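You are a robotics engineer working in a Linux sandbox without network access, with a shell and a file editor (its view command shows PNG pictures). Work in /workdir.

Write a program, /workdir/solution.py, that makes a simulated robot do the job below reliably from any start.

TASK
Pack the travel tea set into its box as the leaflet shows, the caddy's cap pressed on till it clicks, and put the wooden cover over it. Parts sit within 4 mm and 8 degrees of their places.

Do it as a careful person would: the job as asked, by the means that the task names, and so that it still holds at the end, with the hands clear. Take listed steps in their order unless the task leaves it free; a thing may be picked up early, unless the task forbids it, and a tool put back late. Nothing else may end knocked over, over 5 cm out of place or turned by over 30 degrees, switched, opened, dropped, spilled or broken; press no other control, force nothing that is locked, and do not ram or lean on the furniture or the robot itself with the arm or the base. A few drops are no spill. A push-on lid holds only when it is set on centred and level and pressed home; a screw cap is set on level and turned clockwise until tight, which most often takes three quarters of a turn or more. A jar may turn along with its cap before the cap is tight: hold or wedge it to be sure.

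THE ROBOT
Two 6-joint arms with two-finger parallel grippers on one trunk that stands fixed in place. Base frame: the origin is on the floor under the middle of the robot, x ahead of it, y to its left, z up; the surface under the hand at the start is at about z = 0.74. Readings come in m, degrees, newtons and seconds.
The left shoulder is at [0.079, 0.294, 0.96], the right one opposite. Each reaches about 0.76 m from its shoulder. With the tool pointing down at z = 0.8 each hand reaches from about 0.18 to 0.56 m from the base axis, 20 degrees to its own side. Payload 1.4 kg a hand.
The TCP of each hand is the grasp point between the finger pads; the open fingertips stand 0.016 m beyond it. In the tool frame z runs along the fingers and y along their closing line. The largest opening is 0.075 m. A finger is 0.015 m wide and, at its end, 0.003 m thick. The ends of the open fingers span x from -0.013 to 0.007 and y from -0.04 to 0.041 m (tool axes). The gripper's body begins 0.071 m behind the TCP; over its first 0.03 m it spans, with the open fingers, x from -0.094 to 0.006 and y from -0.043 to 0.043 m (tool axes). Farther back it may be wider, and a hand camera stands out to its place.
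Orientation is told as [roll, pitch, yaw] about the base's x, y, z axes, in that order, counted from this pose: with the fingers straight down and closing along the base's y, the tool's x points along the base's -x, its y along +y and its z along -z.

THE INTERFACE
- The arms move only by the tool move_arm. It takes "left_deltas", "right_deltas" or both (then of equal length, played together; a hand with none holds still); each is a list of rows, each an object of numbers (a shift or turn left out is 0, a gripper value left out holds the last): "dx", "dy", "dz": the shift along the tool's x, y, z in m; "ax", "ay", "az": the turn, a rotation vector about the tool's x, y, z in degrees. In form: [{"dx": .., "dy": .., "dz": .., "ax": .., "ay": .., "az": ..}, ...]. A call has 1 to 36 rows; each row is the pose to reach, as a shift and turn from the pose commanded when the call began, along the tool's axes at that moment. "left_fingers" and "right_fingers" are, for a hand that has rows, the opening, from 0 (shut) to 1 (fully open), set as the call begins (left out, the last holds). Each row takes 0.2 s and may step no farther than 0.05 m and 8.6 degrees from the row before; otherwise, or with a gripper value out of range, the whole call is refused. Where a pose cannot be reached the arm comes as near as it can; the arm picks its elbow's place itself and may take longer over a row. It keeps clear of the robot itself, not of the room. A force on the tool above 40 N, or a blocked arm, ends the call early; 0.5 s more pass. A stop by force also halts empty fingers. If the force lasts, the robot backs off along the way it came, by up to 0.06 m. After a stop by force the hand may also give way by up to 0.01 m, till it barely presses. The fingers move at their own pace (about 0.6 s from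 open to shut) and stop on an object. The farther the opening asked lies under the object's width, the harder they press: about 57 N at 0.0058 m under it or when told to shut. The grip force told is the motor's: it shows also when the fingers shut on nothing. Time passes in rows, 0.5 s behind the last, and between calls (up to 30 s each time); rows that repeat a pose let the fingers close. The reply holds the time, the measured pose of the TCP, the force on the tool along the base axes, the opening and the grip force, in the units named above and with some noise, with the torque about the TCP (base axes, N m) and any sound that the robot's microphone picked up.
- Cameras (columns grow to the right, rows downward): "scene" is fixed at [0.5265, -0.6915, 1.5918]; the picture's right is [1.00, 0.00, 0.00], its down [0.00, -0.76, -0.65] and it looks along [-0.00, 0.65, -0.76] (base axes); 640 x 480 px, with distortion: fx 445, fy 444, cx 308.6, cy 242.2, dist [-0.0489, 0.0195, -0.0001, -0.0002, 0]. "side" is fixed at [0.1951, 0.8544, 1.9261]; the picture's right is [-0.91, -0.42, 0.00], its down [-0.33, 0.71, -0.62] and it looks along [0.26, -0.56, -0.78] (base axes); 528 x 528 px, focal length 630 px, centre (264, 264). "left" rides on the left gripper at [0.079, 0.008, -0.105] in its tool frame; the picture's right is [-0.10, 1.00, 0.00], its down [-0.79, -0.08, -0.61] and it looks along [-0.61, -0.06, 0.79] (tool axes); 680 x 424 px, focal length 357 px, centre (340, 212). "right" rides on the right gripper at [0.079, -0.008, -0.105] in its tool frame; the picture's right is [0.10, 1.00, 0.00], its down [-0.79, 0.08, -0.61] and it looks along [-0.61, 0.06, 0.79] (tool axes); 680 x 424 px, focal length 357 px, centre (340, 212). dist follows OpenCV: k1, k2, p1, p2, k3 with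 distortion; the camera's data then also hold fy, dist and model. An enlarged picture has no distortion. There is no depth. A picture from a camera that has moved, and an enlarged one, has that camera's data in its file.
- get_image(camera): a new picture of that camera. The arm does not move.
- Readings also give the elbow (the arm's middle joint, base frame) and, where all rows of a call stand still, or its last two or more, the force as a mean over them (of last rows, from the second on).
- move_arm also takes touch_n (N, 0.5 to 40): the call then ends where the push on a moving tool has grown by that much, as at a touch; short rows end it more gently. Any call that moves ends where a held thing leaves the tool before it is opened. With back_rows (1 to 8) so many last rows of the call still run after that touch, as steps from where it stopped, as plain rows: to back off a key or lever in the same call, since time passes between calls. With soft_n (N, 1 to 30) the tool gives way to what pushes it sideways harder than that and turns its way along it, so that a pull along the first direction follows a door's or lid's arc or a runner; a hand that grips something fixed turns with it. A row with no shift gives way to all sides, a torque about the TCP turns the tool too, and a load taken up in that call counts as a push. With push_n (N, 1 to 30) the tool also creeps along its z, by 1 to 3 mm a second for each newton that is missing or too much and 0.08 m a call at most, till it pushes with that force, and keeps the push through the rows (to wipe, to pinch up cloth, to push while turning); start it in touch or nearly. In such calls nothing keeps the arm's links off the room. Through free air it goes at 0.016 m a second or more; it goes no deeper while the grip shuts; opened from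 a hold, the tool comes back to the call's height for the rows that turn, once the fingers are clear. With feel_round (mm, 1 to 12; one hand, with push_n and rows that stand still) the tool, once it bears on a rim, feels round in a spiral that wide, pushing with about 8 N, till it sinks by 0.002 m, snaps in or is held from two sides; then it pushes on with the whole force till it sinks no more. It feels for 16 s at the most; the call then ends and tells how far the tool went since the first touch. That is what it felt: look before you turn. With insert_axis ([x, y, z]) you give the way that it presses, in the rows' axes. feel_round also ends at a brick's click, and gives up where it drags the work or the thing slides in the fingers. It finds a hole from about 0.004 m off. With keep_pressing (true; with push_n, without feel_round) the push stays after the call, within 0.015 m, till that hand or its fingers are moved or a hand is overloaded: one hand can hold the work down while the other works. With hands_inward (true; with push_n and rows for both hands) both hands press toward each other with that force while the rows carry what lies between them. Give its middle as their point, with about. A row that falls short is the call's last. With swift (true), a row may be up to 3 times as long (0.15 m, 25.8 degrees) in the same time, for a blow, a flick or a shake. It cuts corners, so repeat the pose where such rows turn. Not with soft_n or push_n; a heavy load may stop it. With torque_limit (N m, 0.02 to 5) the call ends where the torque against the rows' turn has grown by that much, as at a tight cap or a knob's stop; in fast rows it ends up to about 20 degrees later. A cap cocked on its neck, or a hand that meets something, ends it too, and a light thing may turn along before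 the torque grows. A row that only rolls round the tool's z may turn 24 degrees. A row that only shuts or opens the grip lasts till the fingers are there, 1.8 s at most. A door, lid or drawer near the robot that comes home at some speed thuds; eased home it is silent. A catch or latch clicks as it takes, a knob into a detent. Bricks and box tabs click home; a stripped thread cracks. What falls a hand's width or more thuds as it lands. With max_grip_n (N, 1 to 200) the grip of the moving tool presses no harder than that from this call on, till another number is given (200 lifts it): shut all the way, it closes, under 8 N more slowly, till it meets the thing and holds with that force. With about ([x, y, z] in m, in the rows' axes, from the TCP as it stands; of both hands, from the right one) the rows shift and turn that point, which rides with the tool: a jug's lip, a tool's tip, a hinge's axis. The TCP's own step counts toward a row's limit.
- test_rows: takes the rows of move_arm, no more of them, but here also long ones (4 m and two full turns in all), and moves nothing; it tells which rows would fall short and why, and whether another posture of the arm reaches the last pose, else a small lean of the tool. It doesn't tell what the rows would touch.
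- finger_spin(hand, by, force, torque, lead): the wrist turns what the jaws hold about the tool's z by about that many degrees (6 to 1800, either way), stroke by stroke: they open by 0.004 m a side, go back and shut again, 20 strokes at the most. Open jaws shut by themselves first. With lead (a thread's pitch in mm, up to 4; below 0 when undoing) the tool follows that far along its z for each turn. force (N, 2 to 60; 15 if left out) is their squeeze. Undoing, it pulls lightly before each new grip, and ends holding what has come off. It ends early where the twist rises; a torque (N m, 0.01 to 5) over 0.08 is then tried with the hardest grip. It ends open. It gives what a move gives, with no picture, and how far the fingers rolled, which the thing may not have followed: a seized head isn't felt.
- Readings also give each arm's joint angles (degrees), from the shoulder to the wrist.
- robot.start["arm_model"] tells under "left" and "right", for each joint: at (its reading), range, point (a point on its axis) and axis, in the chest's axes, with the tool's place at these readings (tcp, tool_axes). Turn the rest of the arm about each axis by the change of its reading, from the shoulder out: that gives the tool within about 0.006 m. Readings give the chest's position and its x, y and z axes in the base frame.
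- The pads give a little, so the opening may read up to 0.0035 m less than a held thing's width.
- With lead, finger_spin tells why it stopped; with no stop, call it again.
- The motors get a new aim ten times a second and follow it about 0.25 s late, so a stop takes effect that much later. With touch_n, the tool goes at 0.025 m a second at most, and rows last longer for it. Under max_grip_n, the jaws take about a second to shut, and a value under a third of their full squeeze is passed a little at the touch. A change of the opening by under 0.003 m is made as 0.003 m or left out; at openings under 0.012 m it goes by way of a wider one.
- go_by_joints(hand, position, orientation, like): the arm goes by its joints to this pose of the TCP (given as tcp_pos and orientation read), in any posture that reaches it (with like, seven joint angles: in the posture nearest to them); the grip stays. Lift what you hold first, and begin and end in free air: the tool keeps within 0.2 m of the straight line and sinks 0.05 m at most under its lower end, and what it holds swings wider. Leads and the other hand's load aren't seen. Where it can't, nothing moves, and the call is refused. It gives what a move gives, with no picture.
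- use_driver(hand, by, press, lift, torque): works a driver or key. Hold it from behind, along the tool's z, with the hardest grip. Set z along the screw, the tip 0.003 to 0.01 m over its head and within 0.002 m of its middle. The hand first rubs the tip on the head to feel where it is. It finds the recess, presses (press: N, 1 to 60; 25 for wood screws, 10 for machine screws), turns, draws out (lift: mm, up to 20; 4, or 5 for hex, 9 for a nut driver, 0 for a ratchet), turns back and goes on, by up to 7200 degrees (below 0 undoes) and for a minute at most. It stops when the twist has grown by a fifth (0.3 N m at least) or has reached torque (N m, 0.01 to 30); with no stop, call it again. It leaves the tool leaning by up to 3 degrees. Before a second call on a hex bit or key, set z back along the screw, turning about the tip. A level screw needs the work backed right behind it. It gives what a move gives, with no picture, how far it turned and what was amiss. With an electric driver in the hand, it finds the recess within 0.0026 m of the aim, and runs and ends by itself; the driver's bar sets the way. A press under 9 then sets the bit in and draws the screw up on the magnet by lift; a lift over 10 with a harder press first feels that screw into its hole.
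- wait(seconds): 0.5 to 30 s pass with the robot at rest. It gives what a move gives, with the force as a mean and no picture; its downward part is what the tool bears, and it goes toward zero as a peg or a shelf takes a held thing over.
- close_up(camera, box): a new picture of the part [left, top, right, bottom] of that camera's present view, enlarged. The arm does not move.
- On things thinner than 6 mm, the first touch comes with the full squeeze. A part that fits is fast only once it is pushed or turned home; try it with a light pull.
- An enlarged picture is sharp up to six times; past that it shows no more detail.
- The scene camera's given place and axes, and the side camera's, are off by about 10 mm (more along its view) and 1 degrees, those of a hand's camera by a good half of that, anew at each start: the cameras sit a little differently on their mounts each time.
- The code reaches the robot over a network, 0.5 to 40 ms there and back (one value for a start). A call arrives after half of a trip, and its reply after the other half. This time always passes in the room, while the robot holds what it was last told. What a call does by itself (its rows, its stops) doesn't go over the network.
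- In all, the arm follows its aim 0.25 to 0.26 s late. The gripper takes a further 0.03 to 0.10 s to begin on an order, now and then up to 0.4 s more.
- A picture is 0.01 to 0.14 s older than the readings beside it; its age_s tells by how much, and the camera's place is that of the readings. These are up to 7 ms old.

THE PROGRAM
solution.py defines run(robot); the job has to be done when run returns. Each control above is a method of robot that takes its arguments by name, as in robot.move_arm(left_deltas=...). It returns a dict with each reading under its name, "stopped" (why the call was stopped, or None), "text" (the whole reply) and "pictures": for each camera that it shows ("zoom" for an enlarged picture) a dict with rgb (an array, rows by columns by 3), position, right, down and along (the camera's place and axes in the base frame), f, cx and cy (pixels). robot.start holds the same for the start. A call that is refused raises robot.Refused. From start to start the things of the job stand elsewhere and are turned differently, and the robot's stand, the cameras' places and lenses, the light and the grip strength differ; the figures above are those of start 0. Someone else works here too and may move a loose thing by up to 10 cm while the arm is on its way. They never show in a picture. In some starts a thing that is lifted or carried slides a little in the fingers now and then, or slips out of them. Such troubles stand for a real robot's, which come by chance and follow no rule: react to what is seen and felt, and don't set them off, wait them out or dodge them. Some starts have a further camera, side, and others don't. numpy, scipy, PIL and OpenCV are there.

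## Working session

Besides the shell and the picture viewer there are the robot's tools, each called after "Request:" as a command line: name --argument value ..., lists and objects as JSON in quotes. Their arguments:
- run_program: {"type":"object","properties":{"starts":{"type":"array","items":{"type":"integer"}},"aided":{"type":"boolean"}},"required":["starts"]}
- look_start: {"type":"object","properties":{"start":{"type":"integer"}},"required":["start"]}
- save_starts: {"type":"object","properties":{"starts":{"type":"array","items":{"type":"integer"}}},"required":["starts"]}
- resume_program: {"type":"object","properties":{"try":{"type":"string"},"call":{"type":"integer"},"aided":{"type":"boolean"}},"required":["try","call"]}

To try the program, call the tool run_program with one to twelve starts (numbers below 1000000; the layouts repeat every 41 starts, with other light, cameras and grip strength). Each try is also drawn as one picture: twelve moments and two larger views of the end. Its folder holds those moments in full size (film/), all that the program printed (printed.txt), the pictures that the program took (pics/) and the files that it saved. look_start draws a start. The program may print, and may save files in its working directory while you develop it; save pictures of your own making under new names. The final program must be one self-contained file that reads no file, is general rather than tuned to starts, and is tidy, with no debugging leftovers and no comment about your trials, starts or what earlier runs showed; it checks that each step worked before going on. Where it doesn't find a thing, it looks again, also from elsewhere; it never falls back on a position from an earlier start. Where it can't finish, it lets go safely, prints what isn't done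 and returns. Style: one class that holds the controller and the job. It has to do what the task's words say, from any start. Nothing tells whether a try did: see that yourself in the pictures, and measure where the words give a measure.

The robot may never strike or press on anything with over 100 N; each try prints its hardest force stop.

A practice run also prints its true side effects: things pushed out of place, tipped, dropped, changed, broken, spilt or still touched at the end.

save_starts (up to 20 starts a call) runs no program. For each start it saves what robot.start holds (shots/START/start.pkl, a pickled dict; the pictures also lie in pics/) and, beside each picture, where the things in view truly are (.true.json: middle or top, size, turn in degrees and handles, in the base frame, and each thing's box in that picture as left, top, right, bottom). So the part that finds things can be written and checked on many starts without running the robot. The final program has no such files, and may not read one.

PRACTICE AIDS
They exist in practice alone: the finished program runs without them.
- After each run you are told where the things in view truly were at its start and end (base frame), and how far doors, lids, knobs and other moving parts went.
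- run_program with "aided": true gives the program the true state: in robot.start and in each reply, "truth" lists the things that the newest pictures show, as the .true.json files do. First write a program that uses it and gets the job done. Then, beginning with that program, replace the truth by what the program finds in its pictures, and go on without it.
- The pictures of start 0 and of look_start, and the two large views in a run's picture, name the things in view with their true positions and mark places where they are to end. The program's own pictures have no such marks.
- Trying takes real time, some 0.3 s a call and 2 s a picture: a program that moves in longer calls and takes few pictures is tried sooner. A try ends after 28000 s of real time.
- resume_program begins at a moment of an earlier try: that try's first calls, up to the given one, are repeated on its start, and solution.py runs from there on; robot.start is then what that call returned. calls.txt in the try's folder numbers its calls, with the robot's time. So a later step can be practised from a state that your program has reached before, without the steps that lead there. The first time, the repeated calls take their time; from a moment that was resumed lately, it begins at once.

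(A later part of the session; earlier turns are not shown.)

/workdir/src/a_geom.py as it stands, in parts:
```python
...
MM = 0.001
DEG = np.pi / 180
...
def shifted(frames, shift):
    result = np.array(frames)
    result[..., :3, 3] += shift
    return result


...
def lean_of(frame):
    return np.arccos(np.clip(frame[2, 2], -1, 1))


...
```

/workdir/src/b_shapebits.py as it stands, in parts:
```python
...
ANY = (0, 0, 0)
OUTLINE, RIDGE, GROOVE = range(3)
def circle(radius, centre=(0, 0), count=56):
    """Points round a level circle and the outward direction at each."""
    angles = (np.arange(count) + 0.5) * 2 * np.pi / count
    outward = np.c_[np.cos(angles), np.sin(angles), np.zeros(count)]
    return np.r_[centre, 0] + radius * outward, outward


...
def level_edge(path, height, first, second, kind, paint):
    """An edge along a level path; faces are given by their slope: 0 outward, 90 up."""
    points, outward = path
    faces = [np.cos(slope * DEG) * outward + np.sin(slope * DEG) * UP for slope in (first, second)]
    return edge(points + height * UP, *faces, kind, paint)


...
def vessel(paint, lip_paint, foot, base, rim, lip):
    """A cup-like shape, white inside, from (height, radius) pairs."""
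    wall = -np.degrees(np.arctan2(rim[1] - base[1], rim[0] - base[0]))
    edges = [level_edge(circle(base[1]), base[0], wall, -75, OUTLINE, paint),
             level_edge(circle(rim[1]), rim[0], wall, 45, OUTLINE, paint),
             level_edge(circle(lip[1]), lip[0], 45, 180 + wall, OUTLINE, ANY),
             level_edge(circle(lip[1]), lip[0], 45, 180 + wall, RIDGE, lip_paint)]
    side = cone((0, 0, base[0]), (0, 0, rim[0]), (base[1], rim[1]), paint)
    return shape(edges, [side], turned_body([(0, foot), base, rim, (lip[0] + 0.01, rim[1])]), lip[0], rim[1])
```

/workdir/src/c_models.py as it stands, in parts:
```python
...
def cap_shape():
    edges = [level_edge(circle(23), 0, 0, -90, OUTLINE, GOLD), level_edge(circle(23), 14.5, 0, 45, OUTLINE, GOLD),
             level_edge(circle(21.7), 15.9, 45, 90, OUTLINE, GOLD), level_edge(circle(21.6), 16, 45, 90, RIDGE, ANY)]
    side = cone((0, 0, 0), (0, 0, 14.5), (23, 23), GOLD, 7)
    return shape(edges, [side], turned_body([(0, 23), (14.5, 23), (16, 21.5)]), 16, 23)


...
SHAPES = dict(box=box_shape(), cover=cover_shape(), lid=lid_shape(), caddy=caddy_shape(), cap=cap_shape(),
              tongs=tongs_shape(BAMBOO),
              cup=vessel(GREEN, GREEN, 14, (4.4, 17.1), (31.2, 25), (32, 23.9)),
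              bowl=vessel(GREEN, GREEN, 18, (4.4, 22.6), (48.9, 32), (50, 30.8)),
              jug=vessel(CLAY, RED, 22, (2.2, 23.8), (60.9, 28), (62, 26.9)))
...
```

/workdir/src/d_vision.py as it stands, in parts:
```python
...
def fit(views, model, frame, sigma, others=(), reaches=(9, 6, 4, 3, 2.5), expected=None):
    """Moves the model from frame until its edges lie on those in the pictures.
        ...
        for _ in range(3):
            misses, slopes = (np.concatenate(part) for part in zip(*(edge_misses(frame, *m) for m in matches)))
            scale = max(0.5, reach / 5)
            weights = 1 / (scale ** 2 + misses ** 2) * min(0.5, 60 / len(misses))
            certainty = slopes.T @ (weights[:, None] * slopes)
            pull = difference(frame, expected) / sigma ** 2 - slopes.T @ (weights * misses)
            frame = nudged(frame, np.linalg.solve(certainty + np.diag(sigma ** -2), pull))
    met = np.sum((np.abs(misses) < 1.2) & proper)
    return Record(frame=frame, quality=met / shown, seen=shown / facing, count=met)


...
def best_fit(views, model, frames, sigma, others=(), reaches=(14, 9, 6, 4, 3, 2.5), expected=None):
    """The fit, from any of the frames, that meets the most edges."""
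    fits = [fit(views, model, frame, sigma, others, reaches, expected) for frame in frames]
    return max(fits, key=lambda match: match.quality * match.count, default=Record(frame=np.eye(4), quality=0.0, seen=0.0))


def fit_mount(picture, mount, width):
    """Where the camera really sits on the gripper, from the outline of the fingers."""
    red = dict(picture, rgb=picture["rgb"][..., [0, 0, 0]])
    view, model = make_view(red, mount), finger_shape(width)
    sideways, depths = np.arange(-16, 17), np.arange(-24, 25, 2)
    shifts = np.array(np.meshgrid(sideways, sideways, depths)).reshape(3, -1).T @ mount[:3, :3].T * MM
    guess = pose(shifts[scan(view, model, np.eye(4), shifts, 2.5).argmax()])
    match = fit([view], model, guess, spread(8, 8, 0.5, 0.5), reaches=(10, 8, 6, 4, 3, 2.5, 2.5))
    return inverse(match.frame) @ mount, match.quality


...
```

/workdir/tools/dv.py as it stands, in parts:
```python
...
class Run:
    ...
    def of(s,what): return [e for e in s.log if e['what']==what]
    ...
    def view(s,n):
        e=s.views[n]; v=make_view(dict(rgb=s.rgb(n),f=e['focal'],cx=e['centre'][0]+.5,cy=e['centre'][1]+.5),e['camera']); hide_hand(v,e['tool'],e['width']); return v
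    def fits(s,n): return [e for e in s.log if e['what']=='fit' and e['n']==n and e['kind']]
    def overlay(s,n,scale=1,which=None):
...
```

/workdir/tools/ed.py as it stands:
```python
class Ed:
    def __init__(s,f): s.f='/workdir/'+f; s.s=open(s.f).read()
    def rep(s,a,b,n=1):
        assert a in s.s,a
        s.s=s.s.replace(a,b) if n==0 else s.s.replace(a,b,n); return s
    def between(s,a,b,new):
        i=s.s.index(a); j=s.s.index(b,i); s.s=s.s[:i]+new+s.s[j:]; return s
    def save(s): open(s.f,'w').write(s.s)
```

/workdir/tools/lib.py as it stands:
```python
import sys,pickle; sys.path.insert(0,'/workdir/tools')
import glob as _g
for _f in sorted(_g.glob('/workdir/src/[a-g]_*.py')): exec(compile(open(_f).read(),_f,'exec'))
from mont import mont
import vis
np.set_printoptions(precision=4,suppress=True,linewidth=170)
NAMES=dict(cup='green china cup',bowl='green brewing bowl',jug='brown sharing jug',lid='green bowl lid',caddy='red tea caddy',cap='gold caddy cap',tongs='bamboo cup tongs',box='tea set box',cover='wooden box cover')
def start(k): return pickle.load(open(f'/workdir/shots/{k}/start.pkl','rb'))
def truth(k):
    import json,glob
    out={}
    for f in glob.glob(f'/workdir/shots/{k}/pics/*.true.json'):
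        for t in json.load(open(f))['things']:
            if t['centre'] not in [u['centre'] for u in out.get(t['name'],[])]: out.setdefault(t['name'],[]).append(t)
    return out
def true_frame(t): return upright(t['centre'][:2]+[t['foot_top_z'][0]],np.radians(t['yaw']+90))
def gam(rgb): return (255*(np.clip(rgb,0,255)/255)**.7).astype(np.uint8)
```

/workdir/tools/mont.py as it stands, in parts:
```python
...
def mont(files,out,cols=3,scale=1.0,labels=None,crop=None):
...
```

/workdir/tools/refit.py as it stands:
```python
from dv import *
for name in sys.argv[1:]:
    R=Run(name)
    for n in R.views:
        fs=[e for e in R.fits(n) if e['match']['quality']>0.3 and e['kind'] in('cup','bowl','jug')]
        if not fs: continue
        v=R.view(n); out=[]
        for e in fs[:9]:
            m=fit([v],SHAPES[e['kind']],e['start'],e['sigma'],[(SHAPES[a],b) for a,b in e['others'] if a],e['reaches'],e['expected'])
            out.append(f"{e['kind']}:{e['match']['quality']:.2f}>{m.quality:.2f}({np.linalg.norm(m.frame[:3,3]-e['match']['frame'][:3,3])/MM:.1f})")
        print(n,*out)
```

Request:
run_program --starts '[0,2]' --aided true

```text
start 0: the program crashed; ended at 548 s after 310 calls; force stops 0; side effects: set cap is still touched; picture: runs/012_start0/film.png
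truly, at the start (base frame, m): tea set box middle [0.509, -0.011, 0.756], turned -88.0 degrees; green brewing bowl middle [0.556, -0.405, 0.769], turned 0.0 degrees; green bowl lid middle [0.552, 0.3, 0.758], turned 7.0 degrees; brown sharing jug middle [0.537, 0.391, 0.775], turned -83.0 degrees; green china cup middle [0.559, 0.209, 0.76], turned 7.0 degrees; green china cup middle [0.448, 0.379, 0.76], turned 7.0 degrees; green china cup middle [0.457, 0.289, 0.76], turned 7.0 degrees; green china cup middle [0.469, 0.2, 0.76], turned 7.0 degrees; red tea caddy middle [0.55, -0.223, 0.774], turned 0.0 degrees; bamboo cup tongs middle [0.465, -0.315, 0.752], turned -86.0 degrees; wooden box cover middle [0.757, -0.048, 0.801], turned -93.0 degrees; gold caddy cap middle [0.552, -0.31, 0.752], turned 0.0 degrees; cream tea tray middle [0.516, 0.296, 0.747], turned -83.0 degrees; cream tea tray middle [0.52, -0.315, 0.747], turned -90.0 degrees; striped towel middle [0.534, -0.581, 0.755], its own corners [[0.664, -0.546, 0.741], [0.413, -0.479, 0.741], [0.416, -0.686, 0.741], [0.668, -0.673, 0.744]], 34% lying open
truly, at the end (base frame, m): tea set box middle [0.509, -0.011, 0.756], turned -88.0 degrees; green brewing bowl middle [0.543, 0.07, 0.777], turned 52.0 degrees; green bowl lid middle [0.545, 0.069, 0.81], turned -15.0 degrees; brown sharing jug middle [0.547, -0.01, 0.783], turned -87.0 degrees; green china cup middle [0.463, 0.068, 0.778], turned -13.0 degrees; green china cup middle [0.464, 0.069, 0.798], turned -38.0 degrees; green china cup middle [0.463, 0.069, 0.788], turned -18.0 degrees; green china cup middle [0.463, 0.069, 0.768], turned 2.0 degrees; red tea caddy middle [0.312, -0.087, 0.901], turned 8.0 degrees; bamboo cup tongs middle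 [0.465, -0.315, 0.752], turned -86.0 degrees; wooden box cover middle [0.757, -0.048, 0.801], turned -93.0 degrees; gold caddy cap middle [0.318, -0.083, 0.929], turned 26.0 degrees; cream tea tray middle [0.516, 0.296, 0.747], turned -83.0 degrees; cream tea tray middle [0.52, -0.315, 0.747], turned -90.0 degrees; green t-shirt middle [0.573, 0.618, 0.746], its own corners (two of the hem, then the upper outer ends) [[0.731, 0.667, 0.749], [0.73, 0.574, 0.75], [0.628, 0.52, 0.75], [0.628, 0.717, 0.737]], the middle of its top edge [0.756, 0.621, 0.742], 27% lying open
6] picked cup left tilt 13 w 48.8 calls 8 [0.6 0.1 3.  0.5 0.4 0.1]
[153] placed calls 7
[156] inspect cup [  3.1  -2.5  -1.3  -1.8  -2.6 -17.8]
Trying again, as the cup doesn't sit in its place.
[158] step cup
[166] picked cup left tilt 13 w 48.8 calls 8 [-0.3  0.3  1.   0.2  0.1 -0.2]
[175] placed calls 9
[178] inspect cup [ 0.9 -0.3 -0.1  0.1 -0.  -6. ]
[178] step cup
[186] picked cup left tilt 14 w 48.8 calls 8 [-1.   0.5  2.   0.6  0.5  0.1]
[195] placed calls 9
[198] inspect cup [ -0.9   0.3   0.2   0.4   0.3 -11.6]
[198] step cup
[206] picked cup left tilt 14 w 48.4 calls 8 [1.  0.4 1.9 0.8 0.6 0.2]
[213] placed calls 7
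[216] inspect cup [  0.9   0.   -0.    0.2  -0.2 -12. ]
[216] step cup
[224] picked cup left tilt 14 w 48.4 calls 8 [ 0.5  0.7  0.6  0.6  0.9 -0.1]
[231] placed calls 7
[234] inspect cup [  0.3   0.1  -0.1  -0.2   0.1 -24. ]
[234] step caddy
[243] picked caddy right tilt 17 w 44.8 calls 9 [-0.6 -0.2  1.6 -0.1 -0.5 -0.1]
[254] placed calls 11
[257] inspect caddy [-0.2 -0.2 -0.9  0.1 -0.1 -6.1]
[257] step cap
[265] picked cap right tilt 22 w 44.8 calls 8 [-1.1 -0.1  0.4 -0.3  1.  -0.2]
[274] placed calls 9
   [275] !! None ['heard: snap']
[278] inspect cap [ 2.9  1.6  1.4  1.4 -3.5 30.2]
Trying again, as the cap doesn't sit in its place.
Trying again, as the box is nowhere to be seen.
Trying again, as the box is nowhere to be seen.
Trying again, as the box is nowhere to be seen.
real 938 cpu 92 sim 548.1 calls 310
Traceback (most recent call last):
  File "solution.py", line 1438, in run
    try: p.run()
         ~~~~~^^
  File "solution.py", line 1342, in run
    self.work()
    ~~~~~~~~~^^
  File "solution.py", line 1336, in work
    self.persist(self.advance, 5, self.recover)
    ~~~~~~~~~~~~^^^^^^^^^^^^^^^^^^^^^^^^^^^^^^^
  File "solution.py", line 1327, in persist
    remedy()
    ~~~~~~^^
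  File "solution.py", line 1321, in recover
    self.follow_box(self.seek_box(min(self.arms, key=lambda arm: np.linalg.norm(arm.tool[:3, 3] - self.box.frame[:3, 3]))))
                    ~~~~~~~~~~~~~^^^^^^^^^^^^^^^^^^^^^^^^^^^^^^^^^^^^^^^^^^^^^^^^^^^^^^^^^^^^^^^^^^^^^^^^^^^^^^^^^^^^^^^^^
  File "solution.py", line 923, in seek_box
    raise Trouble("the box is nowhere to be seen")
<run_path>.Trouble: the box is nowhere to be seen

start 2: the program crashed; ended at 288 s after 140 calls; force stops 0; side effects: none; picture: runs/012_start2/film.png
truly, at the start (base frame, m): tea set box middle [0.511, -0.063, 0.756], turned -90.0 degrees; green brewing bowl middle [0.556, -0.455, 0.769], turned 0.0 degrees; green bowl lid middle [0.556, 0.245, 0.758], turned 0.0 degrees; brown sharing jug middle [0.552, 0.337, 0.775], turned -90.0 degrees; green china cup middle [0.552, 0.153, 0.76], turned 0.0 degrees; green china cup middle [0.462, 0.335, 0.76], turned 0.0 degrees; green china cup middle [0.46, 0.245, 0.76], turned 0.0 degrees; green china cup middle [0.462, 0.155, 0.76], turned 0.0 degrees; red tea caddy middle [0.55, -0.273, 0.774], turned 0.0 degrees; bamboo cup tongs middle [0.465, -0.365, 0.752], turned -86.0 degrees; wooden box cover middle [0.748, -0.054, 0.801], turned -95.0 degrees; gold caddy cap middle [0.552, -0.36, 0.752], turned 0.0 degrees; green t-shirt middle [0.573, 0.568, 0.746], its own corners (two of the hem, then the upper outer ends) [[0.731, 0.617, 0.749], [0.73, 0.524, 0.747], [0.628, 0.47, 0.75], [0.628, 0.667, 0.737]], the middle of its top edge [0.756, 0.571, 0.742], 27% lying open; cream tea tray middle [0.52, -0.365, 0.747], turned -90.0 degrees; cream tea tray middle [0.52, 0.245, 0.747], turned -90.0 degrees
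truly, at the end (base frame, m): tea set box middle [0.511, -0.063, 0.756], turned -90.0 degrees; green brewing bowl middle [0.551, 0.015, 0.777], turned 44.0 degrees; green bowl lid middle [0.552, 0.014, 0.81], turned -32.0 degrees; brown sharing jug middle [0.552, 0.337, 0.775], turned -90.0 degrees; green china cup middle [0.552, 0.153, 0.76], turned 0.0 degrees; green china cup middle [0.462, 0.335, 0.76], turned 0.0 degrees; green china cup middle [0.46, 0.245, 0.76], turned 0.0 degrees; green china cup middle [0.462, 0.155, 0.76], turned 0.0 degrees; red tea caddy middle [0.55, -0.273, 0.774], turned 0.0 degrees; bamboo cup tongs middle [0.465, -0.365, 0.752], turned -86.0 degrees; wooden box cover middle [0.748, -0.054, 0.801], turned -95.0 degrees; gold caddy cap middle [0.552, -0.36, 0.752], turned 0.0 degrees; cream tea tray middle [0.52, 0.245, 0.747], turned -90.0 degrees; green t-shirt middle [0.573, 0.568, 0.746], its own corners (two of the hem, then the upper outer ends) [[0.731, 0.617, 0.749], [0.73, 0.524, 0.747], [0.628, 0.47, 0.75], [0.628, 0.667, 0.737]], the middle of its top edge [0.756, 0.571, 0.742], 27% lying open; leaflet middle [0.855, 0.31, 0.873], turned -90.0 degrees; cream tea tray middle [0.52, -0.365, 0.747], turned -90.0 degrees
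[31] calibrated left 7 rms 1.0 right 7 rms 0.6 true-belief [-12.3  -18.05   0.  ] tilt 0 yaw -1.8
[31] step bowl
[58] picked bowl right tilt 33 w 62.5 calls 9 [ 1.2 -0.8  1.3 -0.8 -0.  -0. ]
[65] placed calls 7
[68] inspect bowl [ 0.5  0.6 -0.2  0.1 -0.2 42.3]
[68] step lid
[77] picked lid left tilt 30 w 17.2 calls 9 [-1.4  0.3 -0.8  0.3  0.4 -0. ]
[84] placed calls 7
[87] inspect lid [ -0.6  -0.4   0.4  -1.   -0.3 -66.6]
[87] step jug
Trying again, as the cap isn't where it was.
[94] step jug
Trying again, as the cap isn't where it was.
[106] step jug
Trying again, as the cap isn't where it was.
[118] step jug
Trying again, as the cap isn't where it was.
[130] step jug
real 423 cpu 47 sim 288.0 calls 140
Traceback (most recent call last):
  File "solution.py", line 1438, in run
    try: p.run()
         ~~~~~^^
  File "solution.py", line 1342, in run
    self.work()
    ~~~~~~~~~^^
  File "solution.py", line 1336, in work
    self.persist(self.advance, 5, self.recover)
    ~~~~~~~~~~~~^^^^^^^^^^^^^^^^^^^^^^^^^^^^^^^
  File "solution.py", line 1328, in persist
    return step()
  File "solution.py", line 1377, in advance
    super().advance()
    ~~~~~~~~~~~~~~~^^
  File "solution.py", line 1310, in advance
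    self.pack(kind, base)
    ~~~~~~~~~^^^^^^^^^^^^
  File "solution.py", line 1278, in pack
    self.pick(arm, thing, hold)
    ~~~~~~~~~^^^^^^^^^^^^^^^^^^
  File "solution.py", line 1412, in _pick
    Packer.pick(self, arm, thing, hold)
    ~~~~~~~~~~~^^^^^^^^^^^^^^^^^^^^^^^^
  File "solution.py", line 1114, in pick
    self.refresh(view)
    ~~~~~~~~~~~~^^^^^^
  File "solution.py", line 1014, in refresh
    self.lose(thing)
    ~~~~~~~~~^^^^^^^
  File "solution.py", line 1019, in lose
    raise Trouble(f"the {thing.kind} isn't where it was")
<run_path>.Trouble: the cap isn't where it was
```

```bash
cd /workdir/tools; python - <<'P'
from dv import *
R=Run('012_start0')
for e in R.of('call'):
    if 264<=e['n']<=280:
        o=e['out']; print(e['n'],e['name'],e['kw'],*[o.get(k) for k in('right_tcp_pos','right_orientation','right_force','right_width','right_grip_force')])
print([k for k in R.of('call')[274]['out']])
for n in R.views:
    if 147<n<160 or 240<n<285: print(n,R.views[n]['hand'][0],R.views[n]['load'],' '.join(f"{e['kind']}:{e['match']['quality']:.2f}/{e['match']['seen']:.2f}" for e in R.fits(n)[-5:]))
ims=[R.overlay(n) for n in (156,251,257,265,271,274,278,280)]
R2=Run('012_start2'); ims.append(R2.overlay(max(R2.views)))
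print(' '.join(f"{e['kind']}:{e['match']['quality']:.2f}/{e['match']['seen']:.2f}" for e in R2.fits(max(R2.views))))
mont(ims,'/workdir/view/m.png',3,0.9,list(map(str,(156,251,257,265,271,274,278,280,'s2'))),None)
P
```

```text
264 move_arm {} [0.5469, -0.3087, 0.7783] [-0.2, -21.2, 0.9] [1.1, 0.5, -1.5] 0.0448 33.4
265 get_image {'camera': 'right'} None None None None None
266 move_arm {} [0.5487, -0.0934, 0.8519] [0.5, -22.3, 25.9] [-0.9, -1.3, -0.9] 0.0448 33.8
267 get_image {'camera': 'right'} None None None None None
268 move_arm {} [0.5483, -0.0945, 0.8319] [0.4, -22.6, 25.8] [4.6, 1.2, 1.5] 0.0448 34.3
269 get_image {'camera': 'right'} None None None None None
270 move_arm {} [0.5476, -0.0948, 0.8323] [0.4, -22.7, 25.8] [0.4, -1.3, 1.6] 0.0448 33.4
271 get_image {'camera': 'right'} None None None None None
272 move_arm {} [0.5469, -0.0953, 0.822] [0.4, -22.4, 25.8] [-1.5, -0.3, 1.6] 0.0448 33.6
273 move_arm {} [0.5478, -0.0948, 0.8214] [0.3, -22.7, 25.8] [2.3, 1.1, 4.2] 0.0448 33.4
274 get_image {'camera': 'right'} None None None None None
275 move_arm {} [0.5502, -0.0939, 0.8192] [0.3, -23.6, 25.8] [0.0, -0.3, 10.4] 0.0448 33.6
276 move_arm {'max_grip_n': 200, 'right_fingers': 0.7733333333333333} [0.5489, -0.0947, 0.8] [0.3, -23.0, 25.8] [1.4, 0.2, 1.6] 0.058 0.1
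277 move_arm {} [0.5475, -0.0946, 0.8314] [0.3, -22.6, 25.9] [2.3, 0.5, -3.4] 0.058 0.1
278 get_image {'camera': 'right'} None None None None None
279 move_arm {'right_fingers': 0.0} [0.3854, -0.0808, 0.949] [-0.3, -10.7, 31.9] [1.3, 0.3, -0.7] 0.0436 57.4
280 get_image {'camera': 'right'} None None None None None
['stopped', 'text', 't', 'left_tcp_pos', 'left_orientation', 'left_force', 'left_ft_torque', 'left_width', 'left_grip_force', 'left_joint angles', 'left_elbow', 'right_tcp_pos', 'right_orientation', 'right_force', 'right_ft_torque', 'right_width', 'right_grip_force', 'right_joint angles', 'right_elbow', "right joints allow a turn about the tool's z of", 'chest position', 'chest axes', 'heard', 'truth']
148 l cup cup:0.93/0.69 box:0.94/0.67
150 l cup cup:0.94/0.70 box:0.94/0.67
153 l cup cup:0.91/0.63 box:0.94/0.66
156 l None box:0.95/0.67 cup:0.71/1.00 cup:0.71/1.00
158 l None box:0.87/0.71 box:0.87/0.71 box:0.87/0.71 box:0.87/0.71 box:0.87/0.71
243 r caddy caddy:0.96/0.64
245 r caddy caddy:0.96/0.64 box:0.86/0.48
247 r caddy caddy:0.92/0.64 box:0.89/0.44
249 r caddy caddy:0.96/0.64 box:0.91/0.40
251 r caddy caddy:0.98/0.64 box:0.90/0.41
254 r caddy caddy:0.96/0.55 box:0.93/0.36
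257 r None box:0.86/0.44 caddy:0.88/1.00 caddy:0.88/1.00
259 r None cover:0.98/0.29 tongs:0.00/0.00 cap:0.92/0.89 cap:0.92/0.89
261 r None cap:0.96/1.00
265 r cap cap:1.00/0.62
267 r cap cap:0.85/0.62 box:0.87/0.44 caddy:0.86/1.00
269 r cap cap:0.89/0.61 box:0.90/0.44 caddy:0.87/1.00
271 r cap cap:0.94/0.61 box:0.94/0.45 caddy:0.82/1.00
274 r cap cap:0.89/0.61 box:0.92/0.43 caddy:0.93/1.00
278 r None box:0.91/0.45 caddy:0.56/1.00 cap:0.73/1.00 cap:0.38/1.00
280 r None box:0.64/0.91 box:0.64/0.91 box:0.63/0.91 box:0.64/0.91 box:0.64/0.91
282 r None box:0.58/0.69 box:0.58/0.69 box:0.58/0.69 box:0.58/0.69 box:0.58/0.69
284 r None box:0.60/0.82 box:0.58/0.81 box:0.55/0.78 box:0.58/0.83 box:0.51/0.80
cover:0.88/0.70 caddy:0.68/1.00 tongs:0.57/1.00 jug:0.87/0.73 cup:0.00/0.00 cup:0.75/1.00 cup:0.75/0.75 cup:0.88/0.55 cap:0.00/1.00
```

View /workdir/view/m.png

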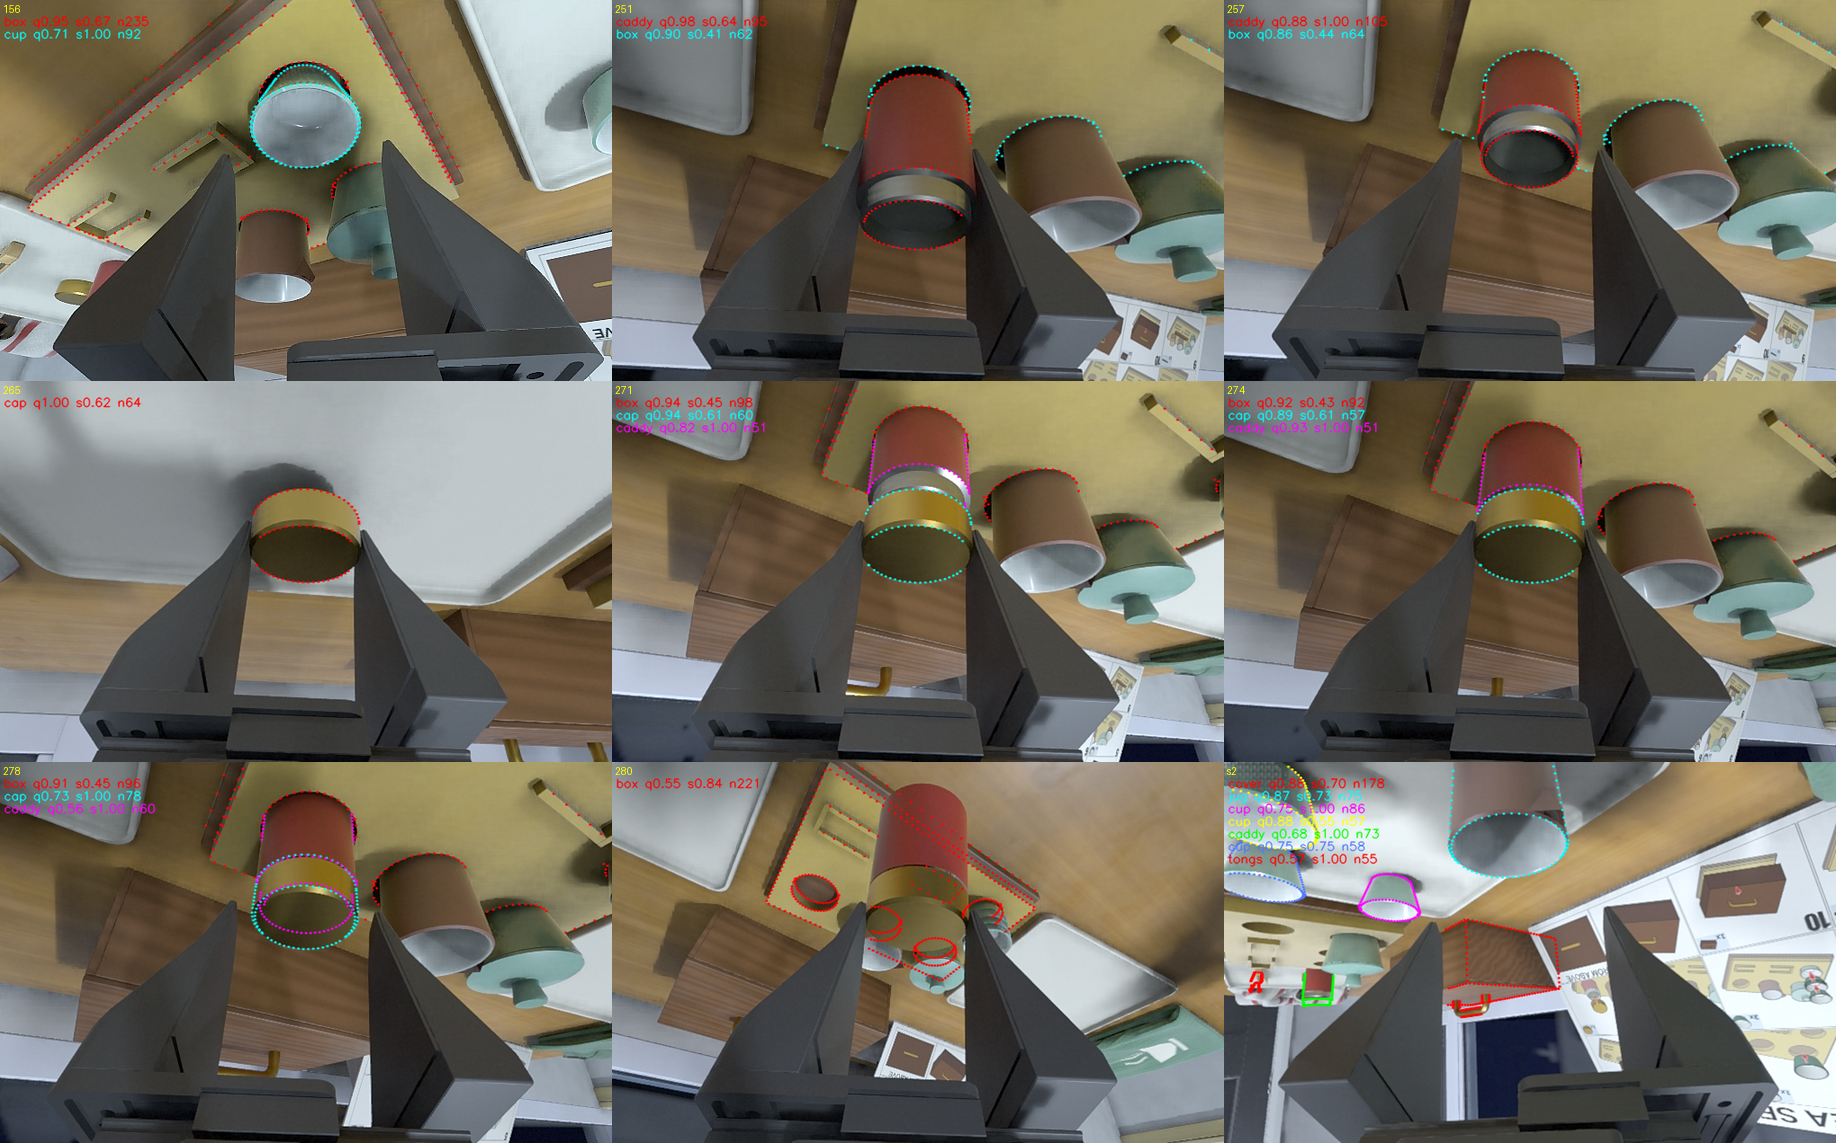

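```bash
cd /workdir; PYTHONPATH=tools python - <<'P'
from ed import Ed
e=Ed('src/b_shapebits.py')
e.rep('''             level_edge(circle(lip[1]), lip[0], 45, 180 + wall, OUTLINE, ANY),''','''             level_edge(circle(rim[1], count=32), rim[0], wall, 45, RIDGE, ANY),
             level_edge(circle(lip[1]), lip[0], 45, 180 + wall, OUTLINE, ANY),''').save()
P
cd tools; python refit.py 012_start0 | awk '$1>45' | cut -c1-150 | head -70; python - <<'P'
from dv import *
R=Run('012_start0'); print(repr(R.of('call')[274]['out']['heard']), repr(R.of('call')[273]['out'].get('heard')), repr(R.of('call')[272]['out'].get('heard')))
P
```

```text
46 cup:0.79>0.80(0.1)
47 cup:0.80>0.80(0.0)
49 cup:1.00>1.00(0.0)
50 cup:1.00>1.00(0.0)
53 bowl:0.82>0.84(0.0) bowl:0.83>0.83(0.0)
55 bowl:0.88>0.90(0.0)
59 bowl:0.91>0.90(0.1)
61 bowl:0.96>0.98(0.1)
63 bowl:0.93>0.93(0.0)
66 bowl:0.86>0.88(0.0)
74 bowl:0.79>0.80(0.0) bowl:0.79>0.80(0.0)
76 bowl:0.80>0.83(0.0)
80 bowl:0.99>0.98(0.0)
82 bowl:1.00>0.99(0.0)
84 bowl:1.00>0.98(0.0)
86 bowl:0.99>0.99(0.0)
88 bowl:0.99>0.99(0.0)
91 bowl:0.98>0.97(0.0)
94 bowl:0.74>0.75(0.0) bowl:0.73>0.76(0.0)
96 jug:0.87>0.88(0.1) cup:0.84>0.83(0.2)
104 bowl:0.77>0.78(0.2)
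106 bowl:0.89>0.89(0.1)
108 bowl:0.88>0.90(0.1)
111 bowl:0.91>0.93(0.2)
114 bowl:0.63>0.70(0.1)
117 jug:0.73>0.76(0.0)
119 jug:0.88>0.89(1.1) cup:0.74>0.73(1.0) cup:0.86>0.85(0.2) cup:0.93>0.94(0.0) jug:0.88>0.87(1.2)
121 jug:0.91>0.93(0.0)
125 jug:0.78>0.80(0.0)
127 jug:0.73>0.76(0.0)
129 jug:0.75>0.77(0.0)
132 jug:0.96>0.97(0.0)
137 jug:0.78>0.81(0.2)
138 jug:0.65>0.73(1.7) jug:0.67>0.72(0.6)
140 cup:0.85>0.85(0.1) cup:0.74>0.76(0.1) cup:0.72>0.71(0.0) cup:0.74>0.75(0.1)
142 cup:0.76>0.74(0.1)
146 cup:0.89>0.90(0.1)
148 cup:0.93>0.94(0.1)
150 cup:0.94>0.95(0.1)
153 cup:0.91>0.92(0.1)
156 cup:0.71>0.69(0.1) cup:0.71>0.71(0.0)
160 cup:0.67>0.79(1.3) cup:0.80>0.81(0.1)
162 cup:0.80>0.80(0.1)
166 cup:0.95>0.95(0.1)
168 cup:0.95>0.95(0.1)
170 cup:0.94>0.94(0.1)
172 cup:0.94>0.92(0.1)
175 cup:0.94>0.92(0.0)
178 cup:0.77>0.79(0.0) cup:0.74>0.70(0.0)
180 cup:0.75>0.77(0.1) cup:0.74>0.77(0.1)
182 cup:0.84>0.84(0.1)
186 cup:0.90>0.90(0.1)
188 cup:0.82>0.84(0.1) cup:0.82>0.80(0.0)
190 cup:0.73>0.76(0.0) cup:0.85>0.85(0.0)
192 cup:0.70>0.72(0.1) cup:0.87>0.91(0.0)
195 cup:0.84>0.86(0.1) cup:0.93>0.90(0.1)
198 cup:0.82>0.84(0.1) cup:0.73>0.75(0.1) cup:0.71>0.74(0.1)
200 cup:0.72>0.72(0.1) cup:0.80>0.81(0.0) cup:0.72>0.72(0.1)
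202 cup:0.81>0.81(0.1)
206 cup:0.93>0.84(0.1)
208 cup:0.83>0.84(0.1) cup:0.69>0.69(0.0)
210 cup:0.72>0.75(0.1) cup:0.75>0.77(0.0)
213 cup:0.90>0.86(0.2) cup:0.80>0.77(0.0)
216 cup:0.82>0.83(0.1) cup:0.66>0.69(0.1) cup:0.66>0.69(0.1)
218 cup:0.75>0.70(0.2) cup:0.75>0.70(0.2)
220 cup:0.84>0.84(0.1)
224 cup:0.86>0.79(0.0)
226 cup:0.77>0.78(0.1) cup:0.67>0.69(0.1)
228 cup:0.73>0.75(0.0) cup:0.70>0.73(0.0)
231 cup:0.90>0.90(0.2) cup:0.78>0.80(0.1)
'snap' None None
```

```bash
cd /workdir/tools; python miss.py 012_start0 156:cup 178:cup 216:cup 210:cup 228:cup 278:cap
```

```text
(no output)
```

View /workdir/view/m.png

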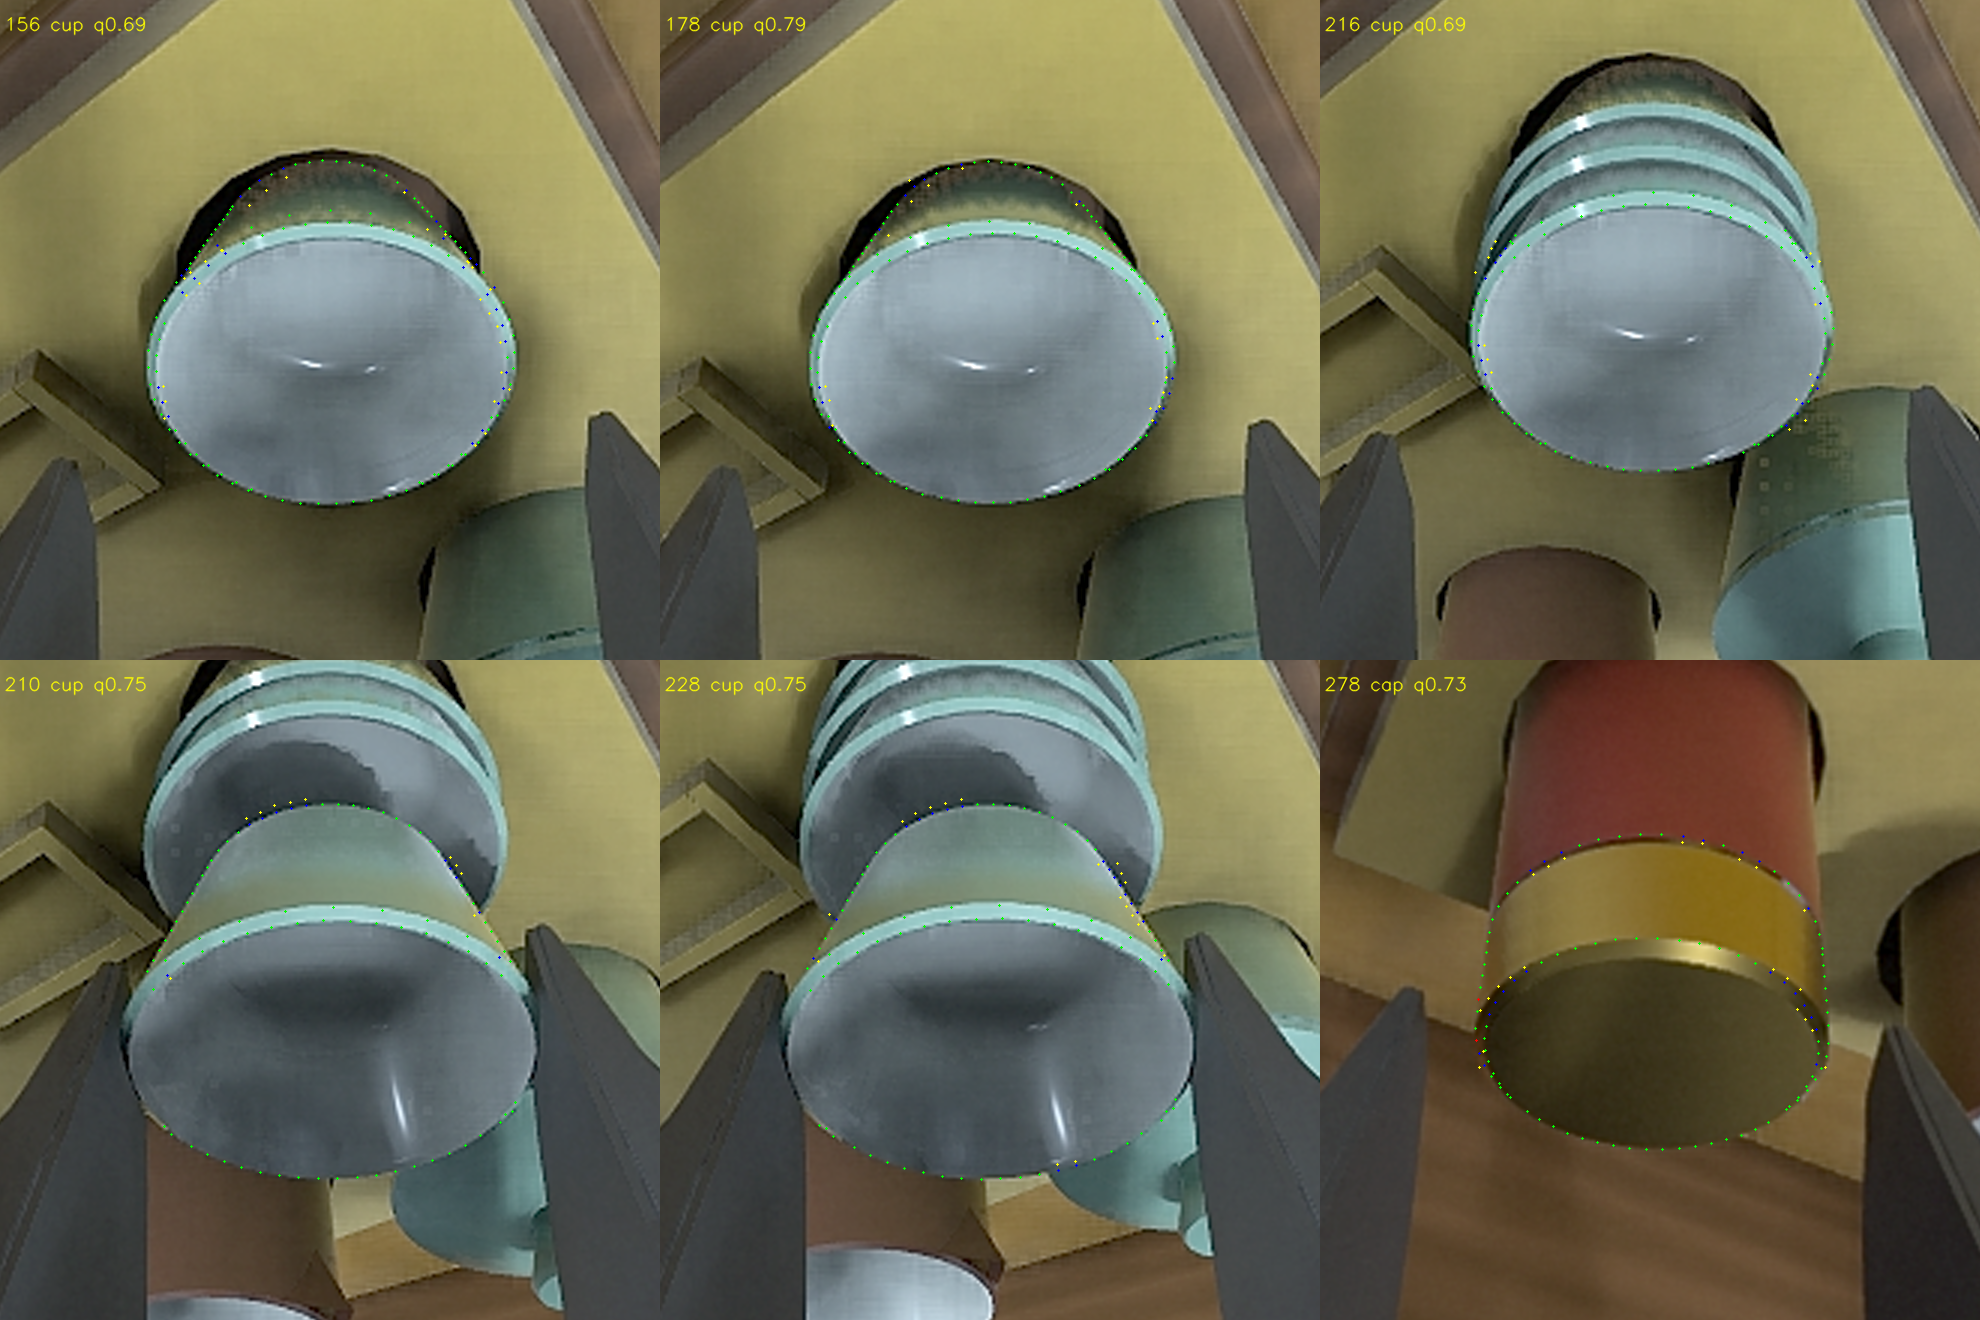

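```bash
cd /workdir; PYTHONPATH=tools python - <<'P'
from ed import Ed
e=Ed('src/c_models.py')
e.rep('''level_edge(circle(21.6), 16, 45, 90, RIDGE, ANY)]''','''level_edge(circle(21.6), 16, 45, 90, RIDGE, ANY),
             level_edge(circle(23, count=32), 14.5, 0, 45, RIDGE, ANY)]''').save()
e=Ed('src/d_vision.py')
e.rep('''def fit_mount(''','''def settle(view, model, frames, sigma, others, reaches):
    """Fits from the frames, and again from beside the result, where a twin edge may have held it."""
    match = best_fit([view], model, frames, sigma, others, reaches)
    if match.quality < 0.25:
        return match
    beside = [shifted(match.frame, view.camera[:3, 1] * step * MM) for step in (-1.2, 1.2)]
    second = best_fit([view], model, beside, sigma, others, (4, 3, 2.5, 2.5), match.start)
    return max(match, second, key=lambda option: option.quality * option.count)


def fit_mount(''')
e.rep('return Record(frame=frame, quality=met / shown, seen=shown / facing, count=met)','return Record(frame=frame, start=expected, quality=met / shown, seen=shown / facing, count=met)')
e.save()
P
cd tools; cat > refit.py <<'P'
from dv import *
for name in sys.argv[1:]:
    R=Run(name)
    for n in R.views:
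        fs=[e for e in R.fits(n) if e['match']['quality']>0.3 and e['kind'] not in('box','cover')]
        if not fs: continue
        v=R.view(n); out=[]
        for e in fs[:9]:
            o=[(SHAPES[a],b) for a,b in e['others'] if a]
            m0=fit([v],SHAPES[e['kind']],e['start'],e['sigma'],o,e['reaches'])
            m=settle(v,SHAPES[e['kind']],[e['start']],e['sigma'],o,e['reaches']); d=np.linalg.norm(m.frame[:3,3]-m0.frame[:3,3])/MM
            if d>0.6: out.append(f"{e['kind']}:{m0.quality:.2f}>{m.quality:.2f}({d:.1f}; lean {lean_of(m0.frame)/DEG:.1f}>{lean_of(m.frame)/DEG:.1f})")
        if out: print(n,*out)
P
python refit.py 012_start0 011_start0
```

```text
37 bowl:0.71>0.71(0.8; lean 0.7>0.7) jug:0.34>0.40(3.2; lean 0.1>0.4) cup:0.32>0.34(0.9; lean 0.2>0.3)
40 cap:0.94>0.95(1.6; lean 0.6>0.7)
44 lid:0.89>0.92(2.7; lean 0.4>0.3) jug:0.37>0.38(2.3; lean 0.2>0.2)
119 caddy:0.68>0.95(2.5; lean 0.4>0.7) jug:0.87>0.89(1.1; lean 0.9>0.2)
156 cup:0.69>0.81(2.1; lean 3.4>0.3) cup:0.71>0.80(2.1; lean 3.3>0.3)
178 cup:0.70>0.79(2.6; lean 3.5>0.1)
278 caddy:0.56>0.58(0.8; lean 1.2>1.2)
37 bowl:0.69>0.70(0.6; lean 0.7>0.7) cup:0.29>0.36(2.2; lean 0.5>0.2)
40 cap:0.92>0.95(1.4; lean 0.7>0.7)
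44 lid:0.81>0.86(4.6; lean 0.4>0.3) lid:0.35>0.41(2.1; lean 0.1>0.5) cup:0.36>0.43(2.8; lean 0.1>0.5)
95 cap:0.63>0.85(2.1; lean 0.2>0.4) cup:0.89>0.92(1.3; lean 0.2>0.1)
103 jug:0.40>0.56(1.1; lean 6.7>6.4) jug:0.29>0.34(1.4; lean 12.5>8.1) jug:0.28>0.34(1.3; lean 12.7>8.5) jug:0.33>0.39(1.6; lean 14.8>14.6) jug:0.38>0.38(1.6; lean 16.7>18.8)
105 jug:0.65>0.74(1.2; lean 1.5>0.6) jug:0.34>0.40(1.7; lean 11.1>6.6) jug:0.51>0.56(1.0; lean 14.7>15.2)
110 jug:0.58>0.81(1.1; lean 2.2>0.5)
127 cup:0.63>0.74(2.0; lean 3.1>0.2)
146 cup:0.57>0.67(1.7; lean 3.3>0.5)
```

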